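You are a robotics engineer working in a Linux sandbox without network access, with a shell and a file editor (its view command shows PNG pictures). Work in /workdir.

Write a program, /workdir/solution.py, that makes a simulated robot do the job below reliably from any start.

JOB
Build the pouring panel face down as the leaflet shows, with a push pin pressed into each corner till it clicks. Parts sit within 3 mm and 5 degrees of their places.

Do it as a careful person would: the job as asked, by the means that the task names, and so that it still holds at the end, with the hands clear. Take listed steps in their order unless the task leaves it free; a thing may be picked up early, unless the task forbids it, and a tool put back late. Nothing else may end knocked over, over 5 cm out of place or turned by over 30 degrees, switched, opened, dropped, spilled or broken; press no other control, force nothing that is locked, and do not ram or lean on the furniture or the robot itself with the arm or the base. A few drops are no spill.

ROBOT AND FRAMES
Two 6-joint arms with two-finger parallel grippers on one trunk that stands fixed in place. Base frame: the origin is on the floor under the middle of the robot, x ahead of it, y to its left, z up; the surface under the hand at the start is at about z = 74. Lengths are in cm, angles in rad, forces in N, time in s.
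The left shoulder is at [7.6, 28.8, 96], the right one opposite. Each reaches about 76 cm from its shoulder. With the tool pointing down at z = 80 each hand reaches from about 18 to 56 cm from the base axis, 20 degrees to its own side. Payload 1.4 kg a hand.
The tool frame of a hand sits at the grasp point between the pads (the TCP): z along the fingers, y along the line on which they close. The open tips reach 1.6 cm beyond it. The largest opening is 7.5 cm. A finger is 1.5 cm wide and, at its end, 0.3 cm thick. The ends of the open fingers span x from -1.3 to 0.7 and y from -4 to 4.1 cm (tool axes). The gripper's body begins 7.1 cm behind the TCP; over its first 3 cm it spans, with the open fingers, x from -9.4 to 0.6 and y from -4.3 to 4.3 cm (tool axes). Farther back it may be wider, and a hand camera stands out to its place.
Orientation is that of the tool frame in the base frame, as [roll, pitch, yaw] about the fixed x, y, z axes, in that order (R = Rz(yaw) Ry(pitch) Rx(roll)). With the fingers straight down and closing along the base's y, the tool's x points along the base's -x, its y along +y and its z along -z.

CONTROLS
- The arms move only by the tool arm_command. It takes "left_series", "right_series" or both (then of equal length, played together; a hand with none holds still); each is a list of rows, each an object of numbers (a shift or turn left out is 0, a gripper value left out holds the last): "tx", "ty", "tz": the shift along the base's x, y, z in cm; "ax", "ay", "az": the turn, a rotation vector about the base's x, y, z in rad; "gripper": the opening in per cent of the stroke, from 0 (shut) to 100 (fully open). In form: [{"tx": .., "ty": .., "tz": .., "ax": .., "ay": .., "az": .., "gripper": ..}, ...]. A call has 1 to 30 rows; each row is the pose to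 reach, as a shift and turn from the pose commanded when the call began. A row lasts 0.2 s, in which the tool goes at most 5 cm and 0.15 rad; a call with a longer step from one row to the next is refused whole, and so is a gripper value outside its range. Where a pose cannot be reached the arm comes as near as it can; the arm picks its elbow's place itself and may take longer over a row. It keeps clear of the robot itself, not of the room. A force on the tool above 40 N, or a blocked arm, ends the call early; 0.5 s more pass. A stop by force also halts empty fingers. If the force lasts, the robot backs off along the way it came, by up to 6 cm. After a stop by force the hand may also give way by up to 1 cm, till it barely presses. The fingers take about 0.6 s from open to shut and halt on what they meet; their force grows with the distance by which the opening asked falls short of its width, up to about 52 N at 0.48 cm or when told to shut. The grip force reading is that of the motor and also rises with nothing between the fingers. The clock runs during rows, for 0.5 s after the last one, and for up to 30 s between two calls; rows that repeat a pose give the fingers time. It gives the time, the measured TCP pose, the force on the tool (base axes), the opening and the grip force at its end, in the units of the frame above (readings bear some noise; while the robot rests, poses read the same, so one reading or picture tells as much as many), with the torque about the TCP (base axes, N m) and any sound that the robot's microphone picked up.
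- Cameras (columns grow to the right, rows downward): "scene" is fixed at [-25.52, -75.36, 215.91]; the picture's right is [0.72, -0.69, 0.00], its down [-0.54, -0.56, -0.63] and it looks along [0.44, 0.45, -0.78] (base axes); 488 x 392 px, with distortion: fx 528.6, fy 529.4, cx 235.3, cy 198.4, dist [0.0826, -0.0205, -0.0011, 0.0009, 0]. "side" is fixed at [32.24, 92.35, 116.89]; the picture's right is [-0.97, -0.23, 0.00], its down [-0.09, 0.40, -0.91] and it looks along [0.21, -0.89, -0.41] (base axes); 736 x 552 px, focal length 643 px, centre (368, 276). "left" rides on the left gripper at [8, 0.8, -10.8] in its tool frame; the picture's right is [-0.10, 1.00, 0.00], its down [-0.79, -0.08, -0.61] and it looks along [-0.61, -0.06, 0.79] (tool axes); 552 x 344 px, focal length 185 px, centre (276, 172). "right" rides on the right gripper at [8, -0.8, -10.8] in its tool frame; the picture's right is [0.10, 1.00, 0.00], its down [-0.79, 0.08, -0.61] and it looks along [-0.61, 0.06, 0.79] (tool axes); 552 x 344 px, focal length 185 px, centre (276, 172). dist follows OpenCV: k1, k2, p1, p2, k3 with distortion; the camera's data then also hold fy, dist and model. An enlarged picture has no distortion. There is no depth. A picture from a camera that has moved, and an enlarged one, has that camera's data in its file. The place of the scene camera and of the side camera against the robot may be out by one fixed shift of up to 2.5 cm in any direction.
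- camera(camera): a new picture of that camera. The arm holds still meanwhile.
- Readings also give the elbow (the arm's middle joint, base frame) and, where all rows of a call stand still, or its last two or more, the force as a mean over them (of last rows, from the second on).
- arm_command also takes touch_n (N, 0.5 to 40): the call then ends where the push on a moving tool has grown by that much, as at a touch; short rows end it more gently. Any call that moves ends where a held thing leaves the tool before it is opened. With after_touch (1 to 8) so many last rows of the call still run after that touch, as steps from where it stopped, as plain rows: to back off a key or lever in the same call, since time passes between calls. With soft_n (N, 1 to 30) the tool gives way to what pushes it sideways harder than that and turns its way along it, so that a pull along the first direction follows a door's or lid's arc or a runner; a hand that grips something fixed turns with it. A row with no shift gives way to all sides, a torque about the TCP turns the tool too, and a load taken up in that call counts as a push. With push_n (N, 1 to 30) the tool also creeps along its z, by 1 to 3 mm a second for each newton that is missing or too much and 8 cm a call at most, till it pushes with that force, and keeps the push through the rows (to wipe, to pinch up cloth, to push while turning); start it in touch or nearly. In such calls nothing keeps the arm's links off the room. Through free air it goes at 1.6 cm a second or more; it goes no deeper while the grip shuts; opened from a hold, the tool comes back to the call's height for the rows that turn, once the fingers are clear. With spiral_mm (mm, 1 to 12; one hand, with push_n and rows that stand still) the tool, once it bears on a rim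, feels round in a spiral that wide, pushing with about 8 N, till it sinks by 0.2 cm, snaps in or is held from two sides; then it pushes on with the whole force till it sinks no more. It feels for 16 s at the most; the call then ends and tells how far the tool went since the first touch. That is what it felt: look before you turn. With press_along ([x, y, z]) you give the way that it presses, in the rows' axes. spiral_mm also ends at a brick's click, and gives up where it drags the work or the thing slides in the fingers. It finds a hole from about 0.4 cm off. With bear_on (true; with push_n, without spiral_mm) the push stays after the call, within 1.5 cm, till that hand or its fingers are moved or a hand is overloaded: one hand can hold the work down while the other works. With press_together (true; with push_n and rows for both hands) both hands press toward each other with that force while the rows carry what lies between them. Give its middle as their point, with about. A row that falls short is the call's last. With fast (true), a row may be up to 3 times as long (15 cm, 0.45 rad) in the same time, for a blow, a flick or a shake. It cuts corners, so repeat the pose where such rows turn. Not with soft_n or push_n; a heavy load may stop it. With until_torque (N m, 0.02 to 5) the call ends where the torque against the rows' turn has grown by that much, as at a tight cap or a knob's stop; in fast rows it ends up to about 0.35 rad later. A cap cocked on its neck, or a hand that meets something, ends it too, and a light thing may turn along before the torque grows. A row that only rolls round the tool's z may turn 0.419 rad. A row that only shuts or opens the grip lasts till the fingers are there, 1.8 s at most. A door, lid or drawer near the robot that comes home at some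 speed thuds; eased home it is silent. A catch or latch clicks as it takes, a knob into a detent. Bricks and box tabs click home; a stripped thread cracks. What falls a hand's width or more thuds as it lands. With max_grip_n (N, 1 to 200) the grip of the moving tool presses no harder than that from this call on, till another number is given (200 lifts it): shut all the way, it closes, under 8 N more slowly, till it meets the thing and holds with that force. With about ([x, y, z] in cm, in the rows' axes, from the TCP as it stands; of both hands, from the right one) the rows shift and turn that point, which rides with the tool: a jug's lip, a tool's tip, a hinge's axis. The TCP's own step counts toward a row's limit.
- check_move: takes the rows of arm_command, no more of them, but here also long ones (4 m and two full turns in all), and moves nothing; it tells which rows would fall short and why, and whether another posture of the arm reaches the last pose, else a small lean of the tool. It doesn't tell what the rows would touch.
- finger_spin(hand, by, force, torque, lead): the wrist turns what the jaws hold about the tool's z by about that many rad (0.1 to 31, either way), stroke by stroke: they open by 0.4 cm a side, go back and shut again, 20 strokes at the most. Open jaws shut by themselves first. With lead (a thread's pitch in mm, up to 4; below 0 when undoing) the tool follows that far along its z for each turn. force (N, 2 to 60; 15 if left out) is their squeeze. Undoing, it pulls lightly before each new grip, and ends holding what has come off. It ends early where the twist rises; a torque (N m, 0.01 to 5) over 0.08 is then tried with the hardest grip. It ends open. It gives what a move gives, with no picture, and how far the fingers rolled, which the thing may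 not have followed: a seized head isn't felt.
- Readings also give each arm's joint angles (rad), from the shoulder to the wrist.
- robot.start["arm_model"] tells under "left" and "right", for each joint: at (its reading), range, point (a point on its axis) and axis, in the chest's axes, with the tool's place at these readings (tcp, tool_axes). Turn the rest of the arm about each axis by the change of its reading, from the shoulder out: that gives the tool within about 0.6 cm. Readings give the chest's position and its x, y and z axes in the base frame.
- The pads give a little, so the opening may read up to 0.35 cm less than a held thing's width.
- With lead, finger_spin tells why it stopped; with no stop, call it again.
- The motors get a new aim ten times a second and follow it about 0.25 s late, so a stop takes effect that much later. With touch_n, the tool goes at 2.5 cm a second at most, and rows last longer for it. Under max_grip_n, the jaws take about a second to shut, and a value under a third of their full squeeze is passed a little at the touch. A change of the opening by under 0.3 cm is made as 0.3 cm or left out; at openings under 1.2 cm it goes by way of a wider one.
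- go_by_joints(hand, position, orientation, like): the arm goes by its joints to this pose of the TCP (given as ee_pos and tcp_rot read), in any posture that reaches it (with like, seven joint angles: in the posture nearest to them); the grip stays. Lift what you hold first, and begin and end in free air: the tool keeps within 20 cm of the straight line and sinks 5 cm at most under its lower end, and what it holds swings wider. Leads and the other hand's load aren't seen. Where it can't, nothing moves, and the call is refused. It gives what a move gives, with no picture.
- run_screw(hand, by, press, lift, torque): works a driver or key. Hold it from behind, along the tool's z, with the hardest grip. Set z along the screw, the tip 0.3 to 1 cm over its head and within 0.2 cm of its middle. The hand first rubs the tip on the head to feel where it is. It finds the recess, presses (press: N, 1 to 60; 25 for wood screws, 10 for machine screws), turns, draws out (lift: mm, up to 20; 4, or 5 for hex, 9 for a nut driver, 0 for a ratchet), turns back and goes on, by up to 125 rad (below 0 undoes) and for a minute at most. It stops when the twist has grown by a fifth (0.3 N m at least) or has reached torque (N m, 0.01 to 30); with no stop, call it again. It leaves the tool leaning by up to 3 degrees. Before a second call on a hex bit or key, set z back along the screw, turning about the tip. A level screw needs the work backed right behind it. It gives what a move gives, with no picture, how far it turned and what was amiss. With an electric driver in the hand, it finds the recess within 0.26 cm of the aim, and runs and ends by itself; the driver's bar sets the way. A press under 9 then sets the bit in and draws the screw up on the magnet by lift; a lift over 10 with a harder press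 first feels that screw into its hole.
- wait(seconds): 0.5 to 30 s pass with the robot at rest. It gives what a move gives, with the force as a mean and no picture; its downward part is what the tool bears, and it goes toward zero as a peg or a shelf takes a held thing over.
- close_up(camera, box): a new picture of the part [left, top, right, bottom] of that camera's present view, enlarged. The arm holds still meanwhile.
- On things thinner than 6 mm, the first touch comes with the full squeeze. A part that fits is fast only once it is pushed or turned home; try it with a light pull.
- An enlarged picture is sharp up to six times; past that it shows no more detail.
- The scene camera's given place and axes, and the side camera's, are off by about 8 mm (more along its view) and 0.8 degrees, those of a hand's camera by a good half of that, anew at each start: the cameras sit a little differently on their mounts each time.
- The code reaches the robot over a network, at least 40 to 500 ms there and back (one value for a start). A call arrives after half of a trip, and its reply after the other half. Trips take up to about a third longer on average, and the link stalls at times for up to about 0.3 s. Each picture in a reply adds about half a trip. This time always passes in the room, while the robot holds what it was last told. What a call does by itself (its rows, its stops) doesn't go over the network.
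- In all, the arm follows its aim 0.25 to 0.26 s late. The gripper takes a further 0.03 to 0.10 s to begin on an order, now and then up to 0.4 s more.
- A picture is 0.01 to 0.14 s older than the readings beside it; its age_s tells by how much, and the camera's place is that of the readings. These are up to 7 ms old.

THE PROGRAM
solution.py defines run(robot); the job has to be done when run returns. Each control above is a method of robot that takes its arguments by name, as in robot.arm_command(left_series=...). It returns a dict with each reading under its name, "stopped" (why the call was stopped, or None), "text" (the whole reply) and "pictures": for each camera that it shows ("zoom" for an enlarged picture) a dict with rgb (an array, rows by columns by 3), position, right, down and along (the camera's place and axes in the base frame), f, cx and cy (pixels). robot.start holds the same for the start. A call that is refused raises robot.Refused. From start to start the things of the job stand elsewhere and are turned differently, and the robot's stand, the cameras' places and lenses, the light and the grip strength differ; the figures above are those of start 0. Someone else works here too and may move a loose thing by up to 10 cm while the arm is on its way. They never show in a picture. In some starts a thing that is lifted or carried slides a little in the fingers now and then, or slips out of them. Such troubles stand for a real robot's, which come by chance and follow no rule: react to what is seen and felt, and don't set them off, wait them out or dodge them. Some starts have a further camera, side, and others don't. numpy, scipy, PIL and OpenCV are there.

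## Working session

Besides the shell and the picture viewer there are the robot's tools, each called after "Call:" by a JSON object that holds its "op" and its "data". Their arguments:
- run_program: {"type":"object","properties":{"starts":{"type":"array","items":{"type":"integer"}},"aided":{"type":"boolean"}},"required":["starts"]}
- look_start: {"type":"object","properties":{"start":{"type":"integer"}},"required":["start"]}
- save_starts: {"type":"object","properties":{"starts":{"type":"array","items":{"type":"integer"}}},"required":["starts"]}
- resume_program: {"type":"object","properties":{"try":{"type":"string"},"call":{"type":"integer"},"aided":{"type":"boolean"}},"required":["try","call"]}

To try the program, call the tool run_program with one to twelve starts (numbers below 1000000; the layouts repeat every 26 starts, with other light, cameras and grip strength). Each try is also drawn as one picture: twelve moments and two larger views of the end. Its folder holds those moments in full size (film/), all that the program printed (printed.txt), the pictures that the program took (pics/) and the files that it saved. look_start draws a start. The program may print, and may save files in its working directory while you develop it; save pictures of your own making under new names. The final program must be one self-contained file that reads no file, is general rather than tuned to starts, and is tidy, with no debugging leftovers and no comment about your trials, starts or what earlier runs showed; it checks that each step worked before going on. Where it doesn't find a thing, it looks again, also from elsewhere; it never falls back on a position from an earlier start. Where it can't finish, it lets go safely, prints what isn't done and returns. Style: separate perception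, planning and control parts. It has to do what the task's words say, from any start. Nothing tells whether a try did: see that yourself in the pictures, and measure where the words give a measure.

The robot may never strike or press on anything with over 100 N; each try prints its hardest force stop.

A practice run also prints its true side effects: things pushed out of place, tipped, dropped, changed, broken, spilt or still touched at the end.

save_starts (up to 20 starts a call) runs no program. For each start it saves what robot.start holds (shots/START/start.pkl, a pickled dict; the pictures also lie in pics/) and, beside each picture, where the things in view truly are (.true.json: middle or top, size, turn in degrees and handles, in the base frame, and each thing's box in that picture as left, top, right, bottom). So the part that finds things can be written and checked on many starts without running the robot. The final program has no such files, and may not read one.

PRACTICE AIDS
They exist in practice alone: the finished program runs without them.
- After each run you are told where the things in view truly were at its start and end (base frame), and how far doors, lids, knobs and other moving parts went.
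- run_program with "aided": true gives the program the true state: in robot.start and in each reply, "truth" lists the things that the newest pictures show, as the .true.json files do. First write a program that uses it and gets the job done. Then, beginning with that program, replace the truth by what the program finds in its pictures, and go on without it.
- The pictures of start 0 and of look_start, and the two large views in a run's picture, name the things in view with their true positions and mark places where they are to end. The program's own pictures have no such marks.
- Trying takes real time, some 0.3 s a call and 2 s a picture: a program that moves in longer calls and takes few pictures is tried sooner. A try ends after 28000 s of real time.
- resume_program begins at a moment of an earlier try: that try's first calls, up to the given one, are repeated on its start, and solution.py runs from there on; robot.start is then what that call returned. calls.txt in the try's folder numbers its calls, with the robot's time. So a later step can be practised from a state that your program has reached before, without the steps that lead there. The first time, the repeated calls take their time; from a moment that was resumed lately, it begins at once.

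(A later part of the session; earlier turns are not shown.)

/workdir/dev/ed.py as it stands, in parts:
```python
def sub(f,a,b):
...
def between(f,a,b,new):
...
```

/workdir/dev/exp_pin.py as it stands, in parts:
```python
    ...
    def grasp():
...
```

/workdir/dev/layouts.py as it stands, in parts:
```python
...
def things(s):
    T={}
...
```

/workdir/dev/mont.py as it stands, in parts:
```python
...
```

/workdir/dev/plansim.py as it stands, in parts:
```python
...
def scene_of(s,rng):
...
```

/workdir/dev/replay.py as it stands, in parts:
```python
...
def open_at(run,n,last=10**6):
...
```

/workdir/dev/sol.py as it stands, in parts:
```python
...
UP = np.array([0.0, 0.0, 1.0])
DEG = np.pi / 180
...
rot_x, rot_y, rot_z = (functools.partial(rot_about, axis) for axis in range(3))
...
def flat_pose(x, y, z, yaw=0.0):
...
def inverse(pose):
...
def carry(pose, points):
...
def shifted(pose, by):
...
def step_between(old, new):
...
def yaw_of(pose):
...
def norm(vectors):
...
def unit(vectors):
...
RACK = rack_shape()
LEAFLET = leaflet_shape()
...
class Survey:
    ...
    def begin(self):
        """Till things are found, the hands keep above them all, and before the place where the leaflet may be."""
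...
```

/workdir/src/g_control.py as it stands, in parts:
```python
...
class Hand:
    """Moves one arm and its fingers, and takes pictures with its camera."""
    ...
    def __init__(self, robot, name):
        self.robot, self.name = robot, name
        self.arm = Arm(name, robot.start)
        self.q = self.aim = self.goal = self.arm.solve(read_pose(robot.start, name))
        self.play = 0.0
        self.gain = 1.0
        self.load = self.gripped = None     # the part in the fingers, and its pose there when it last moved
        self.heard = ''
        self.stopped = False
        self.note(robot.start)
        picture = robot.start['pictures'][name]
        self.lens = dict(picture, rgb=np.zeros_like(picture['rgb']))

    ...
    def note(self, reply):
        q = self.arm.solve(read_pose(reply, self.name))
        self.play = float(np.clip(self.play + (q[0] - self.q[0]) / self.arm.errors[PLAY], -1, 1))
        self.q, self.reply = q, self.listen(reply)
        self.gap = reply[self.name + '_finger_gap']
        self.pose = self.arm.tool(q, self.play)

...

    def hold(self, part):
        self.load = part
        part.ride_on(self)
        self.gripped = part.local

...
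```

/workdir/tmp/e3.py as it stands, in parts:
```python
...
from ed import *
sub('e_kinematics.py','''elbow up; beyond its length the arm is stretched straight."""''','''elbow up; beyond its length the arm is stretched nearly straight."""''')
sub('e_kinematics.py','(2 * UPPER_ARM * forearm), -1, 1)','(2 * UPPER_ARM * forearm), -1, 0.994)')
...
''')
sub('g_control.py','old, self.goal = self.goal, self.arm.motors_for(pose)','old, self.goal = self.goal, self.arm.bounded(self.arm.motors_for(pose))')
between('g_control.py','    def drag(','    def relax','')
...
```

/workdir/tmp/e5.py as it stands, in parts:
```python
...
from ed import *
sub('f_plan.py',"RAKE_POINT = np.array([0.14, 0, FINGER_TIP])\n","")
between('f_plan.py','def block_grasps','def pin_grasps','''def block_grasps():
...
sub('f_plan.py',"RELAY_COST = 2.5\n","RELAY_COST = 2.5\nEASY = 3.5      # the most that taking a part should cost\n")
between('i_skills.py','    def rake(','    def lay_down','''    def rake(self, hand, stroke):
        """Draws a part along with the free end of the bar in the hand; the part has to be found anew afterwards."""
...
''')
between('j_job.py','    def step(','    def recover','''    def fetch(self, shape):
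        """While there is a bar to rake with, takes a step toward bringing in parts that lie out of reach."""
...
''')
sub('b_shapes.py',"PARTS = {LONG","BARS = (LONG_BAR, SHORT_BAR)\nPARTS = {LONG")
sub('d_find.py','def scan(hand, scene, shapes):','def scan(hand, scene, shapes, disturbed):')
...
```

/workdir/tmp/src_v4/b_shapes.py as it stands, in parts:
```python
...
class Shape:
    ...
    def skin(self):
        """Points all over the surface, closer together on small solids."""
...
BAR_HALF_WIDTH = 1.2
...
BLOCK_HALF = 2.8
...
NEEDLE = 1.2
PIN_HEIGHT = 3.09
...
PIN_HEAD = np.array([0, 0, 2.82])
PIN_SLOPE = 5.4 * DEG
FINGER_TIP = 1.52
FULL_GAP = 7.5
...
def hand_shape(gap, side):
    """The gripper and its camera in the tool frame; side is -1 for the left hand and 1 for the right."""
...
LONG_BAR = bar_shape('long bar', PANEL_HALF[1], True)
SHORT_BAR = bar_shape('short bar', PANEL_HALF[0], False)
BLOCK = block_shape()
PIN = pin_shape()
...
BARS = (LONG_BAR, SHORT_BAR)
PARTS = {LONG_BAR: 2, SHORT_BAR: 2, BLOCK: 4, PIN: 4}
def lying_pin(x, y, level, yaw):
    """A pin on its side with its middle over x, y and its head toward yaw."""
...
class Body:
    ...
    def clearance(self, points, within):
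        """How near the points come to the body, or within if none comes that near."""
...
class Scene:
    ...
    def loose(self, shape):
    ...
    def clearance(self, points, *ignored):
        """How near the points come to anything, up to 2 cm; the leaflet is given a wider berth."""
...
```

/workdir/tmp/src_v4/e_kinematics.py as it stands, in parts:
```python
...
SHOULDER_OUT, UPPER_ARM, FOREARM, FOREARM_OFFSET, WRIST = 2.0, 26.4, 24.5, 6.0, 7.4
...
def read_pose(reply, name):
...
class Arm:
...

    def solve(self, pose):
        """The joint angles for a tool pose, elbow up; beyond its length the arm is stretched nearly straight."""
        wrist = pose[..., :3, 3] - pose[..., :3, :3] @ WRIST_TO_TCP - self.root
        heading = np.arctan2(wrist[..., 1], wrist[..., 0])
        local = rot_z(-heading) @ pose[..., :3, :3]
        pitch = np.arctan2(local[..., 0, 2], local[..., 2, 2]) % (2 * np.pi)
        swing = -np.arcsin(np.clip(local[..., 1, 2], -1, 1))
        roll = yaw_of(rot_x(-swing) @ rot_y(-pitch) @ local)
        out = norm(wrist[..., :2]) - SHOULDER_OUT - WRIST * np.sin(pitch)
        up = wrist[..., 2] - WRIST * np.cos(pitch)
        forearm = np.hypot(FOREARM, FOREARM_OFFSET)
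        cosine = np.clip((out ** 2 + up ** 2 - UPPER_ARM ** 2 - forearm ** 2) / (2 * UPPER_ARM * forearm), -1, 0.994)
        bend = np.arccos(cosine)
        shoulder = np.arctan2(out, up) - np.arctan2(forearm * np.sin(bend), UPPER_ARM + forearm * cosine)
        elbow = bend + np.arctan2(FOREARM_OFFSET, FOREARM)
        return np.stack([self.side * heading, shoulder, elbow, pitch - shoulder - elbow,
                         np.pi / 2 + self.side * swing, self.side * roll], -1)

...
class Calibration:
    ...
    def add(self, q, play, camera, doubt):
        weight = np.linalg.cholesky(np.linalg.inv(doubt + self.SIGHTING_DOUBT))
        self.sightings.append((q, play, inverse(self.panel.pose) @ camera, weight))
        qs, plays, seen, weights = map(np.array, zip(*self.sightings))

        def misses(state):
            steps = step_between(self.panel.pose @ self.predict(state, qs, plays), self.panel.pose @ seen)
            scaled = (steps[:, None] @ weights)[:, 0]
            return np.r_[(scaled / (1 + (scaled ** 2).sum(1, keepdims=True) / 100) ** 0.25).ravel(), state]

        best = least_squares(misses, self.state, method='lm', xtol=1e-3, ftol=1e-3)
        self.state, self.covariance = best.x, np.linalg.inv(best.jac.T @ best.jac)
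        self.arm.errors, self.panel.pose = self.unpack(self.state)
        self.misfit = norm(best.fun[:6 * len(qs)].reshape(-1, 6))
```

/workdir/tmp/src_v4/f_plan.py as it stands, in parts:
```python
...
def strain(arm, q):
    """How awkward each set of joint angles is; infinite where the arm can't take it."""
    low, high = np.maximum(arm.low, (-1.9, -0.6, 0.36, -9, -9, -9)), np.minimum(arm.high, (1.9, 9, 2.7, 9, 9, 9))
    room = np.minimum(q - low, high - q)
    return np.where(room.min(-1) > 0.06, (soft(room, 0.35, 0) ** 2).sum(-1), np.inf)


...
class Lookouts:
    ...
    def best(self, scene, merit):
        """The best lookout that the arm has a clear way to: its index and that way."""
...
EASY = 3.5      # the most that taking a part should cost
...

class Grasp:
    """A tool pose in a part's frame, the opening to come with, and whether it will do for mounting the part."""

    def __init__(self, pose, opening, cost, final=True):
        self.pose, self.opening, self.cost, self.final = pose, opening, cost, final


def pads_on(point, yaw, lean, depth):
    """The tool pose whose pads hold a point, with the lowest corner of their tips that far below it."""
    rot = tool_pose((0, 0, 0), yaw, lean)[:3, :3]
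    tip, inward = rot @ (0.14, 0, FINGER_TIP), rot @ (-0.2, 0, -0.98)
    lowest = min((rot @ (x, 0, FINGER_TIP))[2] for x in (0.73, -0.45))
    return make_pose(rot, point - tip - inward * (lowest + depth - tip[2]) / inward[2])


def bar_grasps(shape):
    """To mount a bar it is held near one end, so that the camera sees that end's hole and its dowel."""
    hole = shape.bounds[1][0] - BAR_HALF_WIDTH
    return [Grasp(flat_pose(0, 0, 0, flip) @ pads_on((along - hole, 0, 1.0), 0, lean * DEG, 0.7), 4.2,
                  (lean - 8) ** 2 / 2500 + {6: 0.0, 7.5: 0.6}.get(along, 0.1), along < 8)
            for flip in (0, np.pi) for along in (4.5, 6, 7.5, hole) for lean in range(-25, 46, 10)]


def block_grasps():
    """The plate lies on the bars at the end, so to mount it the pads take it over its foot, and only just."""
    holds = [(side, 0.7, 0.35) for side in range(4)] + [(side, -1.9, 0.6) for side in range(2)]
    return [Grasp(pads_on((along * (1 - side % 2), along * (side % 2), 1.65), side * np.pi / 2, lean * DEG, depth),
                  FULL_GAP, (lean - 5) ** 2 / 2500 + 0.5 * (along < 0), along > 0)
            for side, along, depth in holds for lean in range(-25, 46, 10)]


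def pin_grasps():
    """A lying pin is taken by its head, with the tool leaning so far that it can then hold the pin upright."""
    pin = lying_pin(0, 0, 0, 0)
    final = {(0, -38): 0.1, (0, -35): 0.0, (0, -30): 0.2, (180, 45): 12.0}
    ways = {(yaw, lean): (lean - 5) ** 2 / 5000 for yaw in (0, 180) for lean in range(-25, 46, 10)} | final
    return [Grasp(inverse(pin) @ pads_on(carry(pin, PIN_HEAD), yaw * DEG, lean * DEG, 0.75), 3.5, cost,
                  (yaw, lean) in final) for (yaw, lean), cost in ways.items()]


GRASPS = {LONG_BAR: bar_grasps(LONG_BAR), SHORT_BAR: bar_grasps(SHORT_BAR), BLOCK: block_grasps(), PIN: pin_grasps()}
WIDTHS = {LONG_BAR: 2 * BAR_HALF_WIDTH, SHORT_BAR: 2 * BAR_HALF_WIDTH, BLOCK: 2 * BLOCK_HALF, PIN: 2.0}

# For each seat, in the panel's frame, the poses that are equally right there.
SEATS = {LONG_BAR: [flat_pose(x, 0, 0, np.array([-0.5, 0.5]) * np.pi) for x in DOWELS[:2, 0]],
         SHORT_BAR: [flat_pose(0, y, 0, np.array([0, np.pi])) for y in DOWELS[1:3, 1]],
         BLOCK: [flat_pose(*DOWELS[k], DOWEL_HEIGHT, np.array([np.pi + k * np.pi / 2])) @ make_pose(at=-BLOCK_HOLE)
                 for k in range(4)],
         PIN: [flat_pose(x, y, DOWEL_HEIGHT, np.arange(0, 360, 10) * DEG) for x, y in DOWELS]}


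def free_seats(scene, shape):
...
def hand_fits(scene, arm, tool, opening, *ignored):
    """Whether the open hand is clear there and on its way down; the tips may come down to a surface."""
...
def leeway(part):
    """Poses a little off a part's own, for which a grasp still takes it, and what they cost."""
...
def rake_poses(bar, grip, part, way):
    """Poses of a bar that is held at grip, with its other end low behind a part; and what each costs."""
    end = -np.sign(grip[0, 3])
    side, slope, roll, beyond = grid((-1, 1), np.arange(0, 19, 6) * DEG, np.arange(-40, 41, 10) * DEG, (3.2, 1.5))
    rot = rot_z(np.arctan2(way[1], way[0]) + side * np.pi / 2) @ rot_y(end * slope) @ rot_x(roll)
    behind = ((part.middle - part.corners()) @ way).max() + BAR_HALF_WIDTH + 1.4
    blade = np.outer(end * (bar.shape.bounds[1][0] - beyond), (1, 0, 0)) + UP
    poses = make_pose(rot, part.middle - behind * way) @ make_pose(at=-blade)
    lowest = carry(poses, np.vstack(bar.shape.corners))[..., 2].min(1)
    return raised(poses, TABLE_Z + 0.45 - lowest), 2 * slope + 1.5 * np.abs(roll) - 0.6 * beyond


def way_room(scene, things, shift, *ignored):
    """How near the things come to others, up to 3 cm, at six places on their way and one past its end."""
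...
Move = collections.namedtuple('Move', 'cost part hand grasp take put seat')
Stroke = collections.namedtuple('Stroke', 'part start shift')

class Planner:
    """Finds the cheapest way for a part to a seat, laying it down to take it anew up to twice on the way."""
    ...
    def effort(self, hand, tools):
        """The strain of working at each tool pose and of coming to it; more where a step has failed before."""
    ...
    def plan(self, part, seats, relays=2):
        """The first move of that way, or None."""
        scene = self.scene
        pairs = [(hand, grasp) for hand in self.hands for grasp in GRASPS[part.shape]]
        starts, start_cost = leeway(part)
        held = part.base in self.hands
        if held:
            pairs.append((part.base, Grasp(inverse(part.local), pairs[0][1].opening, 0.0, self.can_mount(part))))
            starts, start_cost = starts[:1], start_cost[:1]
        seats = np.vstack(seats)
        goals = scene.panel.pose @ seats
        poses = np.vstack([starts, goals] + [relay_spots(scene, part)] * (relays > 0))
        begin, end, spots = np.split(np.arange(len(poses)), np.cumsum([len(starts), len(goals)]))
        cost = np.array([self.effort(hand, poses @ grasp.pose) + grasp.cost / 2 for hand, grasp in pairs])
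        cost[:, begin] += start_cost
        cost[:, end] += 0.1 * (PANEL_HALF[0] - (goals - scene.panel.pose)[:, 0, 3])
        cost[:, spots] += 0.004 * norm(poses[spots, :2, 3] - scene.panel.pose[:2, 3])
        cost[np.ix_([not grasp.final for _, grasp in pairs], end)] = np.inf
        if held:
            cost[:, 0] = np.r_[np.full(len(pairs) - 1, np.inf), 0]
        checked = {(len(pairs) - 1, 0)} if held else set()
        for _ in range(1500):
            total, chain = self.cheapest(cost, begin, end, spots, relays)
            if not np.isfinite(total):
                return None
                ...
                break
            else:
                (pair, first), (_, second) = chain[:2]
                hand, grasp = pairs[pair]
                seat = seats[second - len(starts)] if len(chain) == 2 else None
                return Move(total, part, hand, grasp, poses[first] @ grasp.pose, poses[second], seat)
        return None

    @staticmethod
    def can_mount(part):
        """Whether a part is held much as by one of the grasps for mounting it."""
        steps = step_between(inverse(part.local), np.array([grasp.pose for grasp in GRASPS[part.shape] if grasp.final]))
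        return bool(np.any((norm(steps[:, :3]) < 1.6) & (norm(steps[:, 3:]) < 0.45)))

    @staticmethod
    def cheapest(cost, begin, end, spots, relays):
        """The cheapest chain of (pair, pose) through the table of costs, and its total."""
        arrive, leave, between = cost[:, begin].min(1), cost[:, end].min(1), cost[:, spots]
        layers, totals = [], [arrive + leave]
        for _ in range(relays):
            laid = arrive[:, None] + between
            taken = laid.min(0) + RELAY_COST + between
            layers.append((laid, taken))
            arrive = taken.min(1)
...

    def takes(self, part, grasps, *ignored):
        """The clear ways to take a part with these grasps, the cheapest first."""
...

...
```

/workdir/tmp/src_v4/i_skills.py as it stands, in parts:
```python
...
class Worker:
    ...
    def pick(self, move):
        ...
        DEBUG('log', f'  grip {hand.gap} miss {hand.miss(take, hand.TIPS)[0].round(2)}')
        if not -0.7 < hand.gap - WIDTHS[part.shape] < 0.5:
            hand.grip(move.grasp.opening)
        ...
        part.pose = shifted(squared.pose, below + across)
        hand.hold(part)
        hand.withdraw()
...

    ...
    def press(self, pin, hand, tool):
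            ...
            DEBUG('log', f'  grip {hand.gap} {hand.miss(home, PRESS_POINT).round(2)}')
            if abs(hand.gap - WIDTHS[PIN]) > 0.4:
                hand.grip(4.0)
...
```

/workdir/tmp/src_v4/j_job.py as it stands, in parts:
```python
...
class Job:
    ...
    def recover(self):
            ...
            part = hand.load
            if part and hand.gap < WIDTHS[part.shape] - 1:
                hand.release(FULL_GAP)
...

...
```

```bash
cd /workdir; export OMP_NUM_THREADS=1 OPENBLAS_NUM_THREADS=1; python3 - <<'E'
import sys; sys.path.insert(0,'dev')
from ed import *
# kinematics
sub('e_kinematics.py','''    def solve(self, pose):
        """The joint angles for a tool pose, elbow up; beyond its length the arm is stretched nearly straight."""''','''    def solve(self, pose, least_bend=0.26):
        """The joint angles for a tool pose, elbow up; where it is too far off, the elbow still keeps that bend."""''')
sub('e_kinematics.py','''        cosine = np.clip((out ** 2 + up ** 2 - UPPER_ARM ** 2 - forearm ** 2) / (2 * UPPER_ARM * forearm), -1, 0.994)
        bend = np.arccos(cosine)
''','''        cosine = (out ** 2 + up ** 2 - UPPER_ARM ** 2 - forearm ** 2) / (2 * UPPER_ARM * forearm)
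        cosine = np.clip(cosine, -1, np.cos(least_bend))
        bend = np.arccos(cosine)
''')
sub('e_kinematics.py','''        self.misfit = norm(best.fun[:6 * len(qs)].reshape(-1, 6))
''','')
sub('g_control.py','q = self.arm.solve(read_pose(reply, self.name))','q = self.arm.solve(read_pose(reply, self.name), least_bend=0.0)')
sub('f_plan.py','(-1.9, -0.6, 0.36, -9, -9, -9)','(-1.9, -0.6, 0.46, -9, -9, -9)')
# grasps
between('f_plan.py','class Grasp:','def pads_on','''class Grasp:
    """A tool pose in a part's frame, the part's width there, and the opening to come with.

    A final grasp will do for mounting the part; an exact one allows no leeway.
    """

    def __init__(self, pose, width, opening, cost, final=True, exact=False):
        self.pose, self.width, self.opening, self.cost = pose, width, opening, cost
        self.final, self.exact = final, exact


''')
sub('f_plan.py','''    return [Grasp(flat_pose(0, 0, 0, flip) @ pads_on((along - hole, 0, 1.0), 0, lean * DEG, 0.7), 4.2,
                  (lean - 8) ** 2 / 2500 + {6: 0.0, 7.5: 0.6}.get(along, 0.1), along < 8)
            for flip in (0, np.pi) for along in (4.5, 6, 7.5, hole) for lean in range(-25, 46, 10)]''','''    return [Grasp(flat_pose(0, 0, 0, flip) @ pads_on((along - hole, 0, 1.0), 0, lean * DEG, 0.7), 2 * BAR_HALF_WIDTH, 4.2,
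                  (lean - 8) ** 2 / 2500 + {6: 0.0, 7.5: 0.6}.get(along, 0.1), 4 < along < 8)
            for flip in (0, np.pi) for along in (2.8, 4.5, 6, 7.5, hole) for lean in range(-25, 46, 10)]''')
sub('f_plan.py','''                  FULL_GAP, (lean - 5)''','''                  2 * BLOCK_HALF, FULL_GAP, (lean - 5)''')
between('f_plan.py','def pin_grasps():','# For each seat','''def pin_grasps():
    """A lying pin is taken by its head, with the tool leaning so far that it can then hold the pin upright.

    Where the fingers can't get at it from the sides, it is taken from end to end to be laid elsewhere.
    """
    pin = lying_pin(0, 0, 0, 0)
    head, middle = carry(pin, PIN_HEAD), carry(pin, np.mean(PIN.bounds, 0))
    final = {(0, -38): 0.1, (0, -35): 0.0, (0, -30): 0.2, (180, 45): 12.0}
    ways = {(yaw, lean): (lean - 5) ** 2 / 5000 for yaw in (0, 180) for lean in range(-25, 46, 10)} | final
    across = [Grasp(inverse(pin) @ pads_on(head, yaw * DEG, lean * DEG, 0.75), PIN_WIDTH, 3.5, cost, (yaw, lean) in final)
              for (yaw, lean), cost in ways.items()]
    lengthwise = [Grasp(inverse(pin) @ pads_on(middle, yaw * DEG, lean * DEG, 0.9), PIN_HEIGHT + NEEDLE, 6.2,
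                        1.5 + (lean - 5) ** 2 / 5000, final=False, exact=True)
                  for yaw in (-90, 90) for lean in range(-15, 46, 10)]
    return across + lengthwise


GRASPS = {LONG_BAR: bar_grasps(LONG_BAR), SHORT_BAR: bar_grasps(SHORT_BAR), BLOCK: block_grasps(), PIN: pin_grasps()}

''')
sub('b_shapes.py','PIN_SLOPE = 5.4 * DEG','PIN_WIDTH = 2.0\nPIN_SLOPE = 5.4 * DEG')
sub('f_plan.py','''            pairs.append((part.base, Grasp(inverse(part.local), pairs[0][1].opening, 0.0, self.can_mount(part))))''','''            pairs.append((part.base, self.present_grasp(part)))''')
sub('f_plan.py','''        cost[:, begin] += start_cost
''','''        cost[:, begin] += start_cost
        cost[np.ix_([grasp.exact for _, grasp in pairs], begin[1:])] = np.inf
''')
between('f_plan.py','''    @staticmethod
    def can_mount''','''    @staticmethod
    def cheapest''','''    @staticmethod
    def present_grasp(part):
        """How a part is held; it will do for mounting if it is much like one of the grasps for that."""
        pose, planned = inverse(part.local), part.base.grasp
        steps = step_between(pose, np.array([grasp.pose for grasp in GRASPS[part.shape] if grasp.final]))
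        final = np.any((norm(steps[:, :3]) < 1.3) & (norm(steps[:, 3:]) < 0.45))
        return Grasp(pose, planned.width, planned.opening, 0.0, final)

''')
sub('g_control.py','''        self.load = self.gripped = None     # the part in the fingers, and its pose there when it last moved
''','''        self.load = self.gripped = None     # the part in the fingers, and its pose there when it last moved
        self.grasp = None                   # how that part was meant to be taken
''')
sub('g_control.py','''    def hold(self, part):
        self.load = part
''','''    def hold(self, part, grasp):
        self.load, self.grasp = part, grasp
''')
sub('i_skills.py','hand.hold(part)','hand.hold(part, move.grasp)')
sub('i_skills.py','hand.gap - WIDTHS[part.shape] < 0.5','hand.gap - move.grasp.width < 0.5')
sub('i_skills.py','abs(hand.gap - WIDTHS[PIN])','abs(hand.gap - PIN_WIDTH)')
sub('j_job.py','hand.gap < WIDTHS[part.shape] - 1','hand.gap < hand.grasp.width - 1')
between('f_plan.py','    def takes(self, part',None,'''    def takes(self, part, grasp, hand, *ignored):
        """The cheapest move that takes a part with this grasp and hand at ease, or None."""
        starts, start_cost = leeway(part)
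        tools = starts[:1 if grasp.exact else None] @ grasp.pose
        costs = self.effort(hand, tools) + start_cost[:len(tools)] + grasp.cost / 2
        for k in np.argsort(costs)[:np.sum(costs < EASY)]:
            if hand_fits(self.scene, hand.arm, tools[k], grasp.opening, part, *ignored):
                return Move(costs[k], part, hand, grasp, tools[k], part.pose, None)
        return None

    def stranded(self):
        """The loose parts that no hand could take, even with the others out of the way."""
        lying = [part for shape in PARTS for part in self.scene.loose(shape)]
        return [part for part in lying if part.base is None and not any(
            self.takes(part, grasp, hand, *lying) for grasp in GRASPS[part.shape] for hand in self.hands)]

    def rake_shifts(self, part, bar):
        """The shifts that would bring a part nearer or give it more room, each with what it gains."""
        found, near_enough = [], 55 if part.shape in BARS else 61
        for yaw, length in itertools.product(np.arange(0, 360, 12) * DEG, (3, 6, 9, 12)):
            shift = length * rot_z(yaw)[:, 0]
            far = [max(min(norm((place - hand.arm.root)[:2]) for hand in self.hands), near_enough)
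                   for place in (part.middle, part.middle + shift)]
            room = way_room(self.scene, [part], shift, bar)
            gain = far[0] - far[1] + 0.8 * (room[5] - room[0]) - 0.1 * length
            if gain > 1 and room.min() > min(room[0], 0.8) - 0.1:
                found.append((gain, shift))
        return found

    def best_stroke(self, bar, parts, holds):
        """The best stroke at one of these parts, with the bar taken by one of these moves; or None."""
        options = []
        for part in [part for part in parts if part is not bar]:
            for gain, shift in self.rake_shifts(part, bar):
                for move in holds:
                    grip = move.grasp.pose
                    poses, costs = rake_poses(bar, grip, part, unit(shift))
                    costs += move.cost / 3 - gain + 2 * self.effort(move.hand, poses @ grip)
                    poses, costs = poses[costs < 2], costs[costs < 2]
                    if len(poses):
                        costs += self.effort(move.hand, shifted(poses, shift) @ grip)
                        options += [Stroke(cost, move, part, pose, shift) for cost, pose in zip(costs, poses) if cost < 2]
        for stroke in sorted(options, key=lambda stroke: stroke.cost)[:4000]:
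            move = stroke.move
            fingers = carry(move.grasp.pose, hand_shape(move.grasp.width, move.hand.arm.side).skin[::2])
            points = np.vstack([bar.shape.skin, fingers - 0.3 * UP])
            poses = shifted(stroke.start, np.linspace(stroke.shift, 0 * stroke.shift, 7))
            if all(self.scene.clearance(carry(pose, points), bar, stroke.part) > 0.44 for pose in poses):
                return stroke
        return None

    def stroke(self, bars, parts):
        """The best stroke at one of these parts with one of these bars, as it is held or as it can be taken; or None."""
        strokes = []
        for bar in bars:
            if bar.base in self.hands:
                holds = [Move(0.0, bar, bar.base, self.present_grasp(bar), None, None, None)]
            else:
                holds = [self.takes(bar, grasp, hand) for hand in self.hands for grasp in GRASPS[bar.shape]
                         if abs(grasp.pose[0, 3]) > 4]
            strokes.append(self.best_stroke(bar, parts, [move for move in holds if move]))
        return min(filter(None, strokes), key=lambda stroke: stroke.cost, default=None)
''')
sub('f_plan.py',"Stroke = collections.namedtuple('Stroke', 'part start shift')","Stroke = collections.namedtuple('Stroke', 'cost move part start shift')")
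sub('f_plan.py','np.arange(-40, 41, 10) * DEG','np.arange(-60, 61, 10) * DEG')
E
python3 dev/build.py; cat > dev/plansim2.py <<'E'
from plansim import *
for s in map(int,sys.argv[1:]):
    sc=scene_of(s,np.random.default_rng(s)); H=[Hand(F,n) for n in('right','left')]; P=Planner(sc,H); t0=time.time()
    for b in sc.things: b.pose=shifted(b.pose,(0.8,0,0))
    far=lambda p:min(norm((p.middle-h.arm.root)[:2]) for h in H)
    S=P.stranded(); out=f'{s} t{time.time()-t0:.0f} '+str([(p.shape.name[:4],round(far(p))) for p in S])
    for shape in BARS:
      for rep in range(2):
        S=P.stranded(); st=S and P.stroke(sc.loose(shape),S)
        if not st: break
        m=st.move; g=m.grasp.pose; out+=f'\n  | {shape.name[:1]}{m.hand.name[0]} x{abs(g[0,3]):.0f} lean{np.degrees(np.arcsin(-g[0,2]*np.sign(g[0,3]))):.0f} t{time.time()-t0:.0f}'
        for it in range(5):
            st.part.pose=shifted(st.part.pose,st.shift); out+=f' {st.part.shape.name[:1]}{st.shift[:2].round().astype(int)}>{far(st.part):.0f} roll{np.degrees(np.arcsin(st.start[2,1])):.0f} slope{np.degrees(np.arcsin(st.start[2,0])):.0f} c{st.cost:.1f}'
            st=P.best_stroke(m.part,P.stranded(),[m])
            if not st: break
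    print(out,'LEFT',[(p.shape.name[:4],round(far(p))) for p in P.stranded()],round(time.time()-t0),flush=True)
E
cd dev; (timeout 550 python3 plansim2.py 0 9 12 13 14 1 2 3 > ../tmp/o1.txt 2>&1 &) ; timeout 550 python3 plansim2.py 17 19 20 22 10 23 24 25 > ../tmp/o2.txt 2>&1; sleep 5; cat ../tmp/o1.txt ../tmp/o2.txt
```

```text
0 t0 [('push', 75)]
  | lr x9 lean15 t6 p[-11   5]>65 roll59 slope6 c-9.2 LEFT [] 7
9 t0 [('push', 72)]
  | lr x9 lean45 t3 p[-8  4]>65 roll49 slope12 c-6.5 LEFT [] 4
12 t0 [('push', 73)]
  | ll x9 lean45 t4 p[-6 -7]>66 roll58 slope-12 c-4.0 LEFT [] 5
17 t0 [('corn', 71), ('push', 74)]
  | sr x7 lean25 t7 c[-11  -5]>62 roll55 slope-18 c-8.0 p[-6 -7]>68 roll49 slope-12 c-4.5 LEFT [('push', 68)] 8
19 t0 [('corn', 73), ('push', 74)]
  | ll x9 lean45 t7 c[-4 11]>66 roll-28 slope-18 c-4.9 p[ -4 -11]>68 roll-39 slope-12 c-4.0 p[-3 -9]>64 roll-55 slope-18 c-1.8 LEFT [] 9
20 t0 [('corn', 72)]
  | sr x7 lean45 t4 c[-3 -5]>69 roll29 slope-12 c-2.9 LEFT [] 4
22 t0 [('corn', 70)] LEFT [('corn', 70)] 2
10 t0 [('shor', 67)]
  | ll x9 lean35 t2 s[-11  -5]>55 roll58 slope-12 c-9.7 LEFT [] 3
23 t0 [] LEFT [] 0
24 t0 [] LEFT [] 0
25 t0 [] LEFT [] 1
```

```bash
cd /workdir/dev; export OMP_NUM_THREADS=1 OPENBLAS_NUM_THREADS=1; sleep 20; tail -n +7 ../tmp/o1.txt; cat > ../tmp/a.py <<'E'
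import sys; sys.path.insert(0,'/workdir/dev')
from plansim import *
s=22
sc=scene_of(s,np.random.default_rng(s)); H=[Hand(F,n) for n in('right','left')]; P=Planner(sc,H)
for b in sc.things: b.pose=shifted(b.pose,(0.8,0,0))
p=P.stranded()[0]; print(p.middle,np.degrees(yaw_of(p.pose)),[(t.shape.name,t.middle) for t in sc.things if t.shape in(RACK,LEAFLET)])
print([(round(g,1),v[:2].round()) for g,v in P.rake_shifts(p,None)])
print(way_room(sc,[p],np.array([-3,0,0.])))
for h in H[:1]:
  for g in GRASPS[BLOCK]:
    st,c=leeway(p); e=P.effort(h,st@g.pose)
    if np.isfinite(e).any(): print(g.pose[:3,3],g.pose[:3,2],e,[hand_fits(sc,h.arm,t,7.5,p) for t in st@g.pose])
E
python3 ../tmp/a.py; cat layouts.py; ls ../shots | head -40
```

```text
13 t0 [('long', 65), ('push', 72)]
  | ll x9 lean45 t7 l[ -1 -12]>60 roll0 slope0 c-4.7
  | sr x7 lean35 t22 p[-6  1]>67 roll-50 slope-6 c-4.8 LEFT [('long', 60)] 24
14 t0 [('corn', 74)] LEFT [('corn', 74)] 18
1 t0 [] LEFT [] 0
[ 75.5  -24.9   74.95] 36.999999999999986 [('leaflet', array([87.55, 10.  , 87.2 ])), ('rack', array([ 67.3, -24. ,  74.8]))]
[]
[ 2.48  1.88  1.28  0.68  0.08 -0.2  -0.2 ]
import json,glob,pickle,itertools,numpy as np
def things(s):
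    T={}
    for f in glob.glob(f'/workdir/shots/{s}/pics/*.true.json'):
        for t in json.load(open(f))['things']:
            T[(t['name'],tuple(t['centre']))]=t
    return list(T.values())
if __name__=='__main__':
  for s in range(26):
    d=pickle.load(open(f'/workdir/shots/{s}/start.pkl','rb'))
    out=f"{s} ch{np.round(d['chest position'][:2],0).tolist()} "
    for n,ab in (('birch panel','P'),('long bar','L'),('short bar','S'),('corner block','B'),('blue push pin','p')):
        out+=ab+':'+' '.join(f"({t['centre'][0]:.0f},{t['centre'][1]:.0f}"+(f";{t['yaw']:.0f}" if ab in 'PLS' else '')+")" for t in things(s) if t['name']==n)+' '
    print(out)
0
1
10
11
12
13
14
15
16
17
18
19
2
20
21
22
23
24
25
3
4
5
6
7
8
9
```

```bash
cd /workdir; export OMP_NUM_THREADS=1 OPENBLAS_NUM_THREADS=1; cat tmp/o1.txt | tail -3; python3 - <<'E'
import sys; sys.path.insert(0,'dev')
import layouts,glob,replay
from xp import *
for s in range(26):
    T=layouts.things(s); P=[t['centre'][:2] for t in T if t['name']=='birch panel']
    print(s,P,[(t['centre'][:2],t['yaw']) for t in T if 'leaflet' in t['name']],end=' | ')
print()
for r in glob.glob('runs/037_start*'):
    r=r[5:]; n=min(int(f.split('/')[-1][:-4]) for f in glob.glob(f'/workdir/runs/{r}/st/*'))
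    sc=replay.open_at(r,n).scene; print(r,sc.panel.middle[:2],[(t.shape.name,t.middle[:2]-sc.panel.middle[:2],round(np.degrees(yaw_of(t.pose)))) for t in sc.things if t.shape in(RACK,LEAFLET)])
E
```

```text
  | sr x4 lean-5 t8 p[-3  0]>64 roll-55 slope-18 c-2.8 LEFT [] 8
3 t0 [('corn', 69)]
  | ll x6 lean25 t5 c[-6 10]>63 roll-55 slope-18 c-3.8 LEFT [] 5
0 [[47.0, 7.0]] [] | 1 [[47.0, 2.0]] [] | 2 [[47.0, 7.0]] [] | 3 [[47.0, 17.0]] [] | 4 [[42.0, 12.0]] [] | 5 [[42.0, 17.0]] [] | 6 [[37.0, 17.0]] [([71.7, 19.2], -86.0)] | 7 [[37.0, 12.0]] [] | 8 [[42.0, 12.0]] [] | 9 [[47.0, 7.0]] [] | 10 [[47.0, 12.0]] [] | 11 [[37.0, 12.0]] [] | 12 [[47.0, 17.0]] [] | 13 [[47.0, 17.0]] [] | 14 [[47.0, 7.0]] [] | 15 [[42.0, 7.0]] [] | 16 [[42.0, 7.0]] [] | 17 [[52.0, 2.0]] [] | 18 [[42.0, 12.0]] [] | 19 [[52.0, 17.0]] [] | 20 [] [] | 21 [[47.0, 7.0]] [] | 22 [[52.0, 7.0]] [] | 23 [[47.0, 2.0]] [] | 24 [[42.0, 2.0]] [] | 25 [[47.0, 12.0]] [] | 
037_start19 [54.03 17.09] [('leaflet', array([37.28,  9.81]), -3), ('rack', array([ 14.54, -31.02]), -90)]
037_start0 [46.53  6.38] [('leaflet', array([35.14, 10.04]), -9), ('rack', array([ 13.98, -33.41]), -91)]
037_start9 [47.89  6.84] [('leaflet', array([38.19, -1.3 ]), -3), ('rack', array([ 14.52, -31.04]), -90)]
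037_start17 [53.25  1.55] [('leaflet', array([37.42,  4.12]), -2), ('rack', array([ 14.46, -31.08]), -90)]
037_start12 [47.49 16.18] [('leaflet', array([36.25, -0.42]), 2), ('rack', array([ 14.1, -31.2]), -91)]
037_start4 [42.42 11.95] [('leaflet', array([33.78, -2.65]), -8), ('rack', array([ 14.35, -31.  ]), -90)]
037_start7 [37.84 10.83] [('leaflet', array([36.27, -5.07]), 1), ('rack', array([ 13.55, -31.4 ]), -92)]
037_start1 [45.81  2.64] [('leaflet', array([34.29, 12.1 ]), 9), ('rack', array([ 15. , -30.7]), -89)]
```

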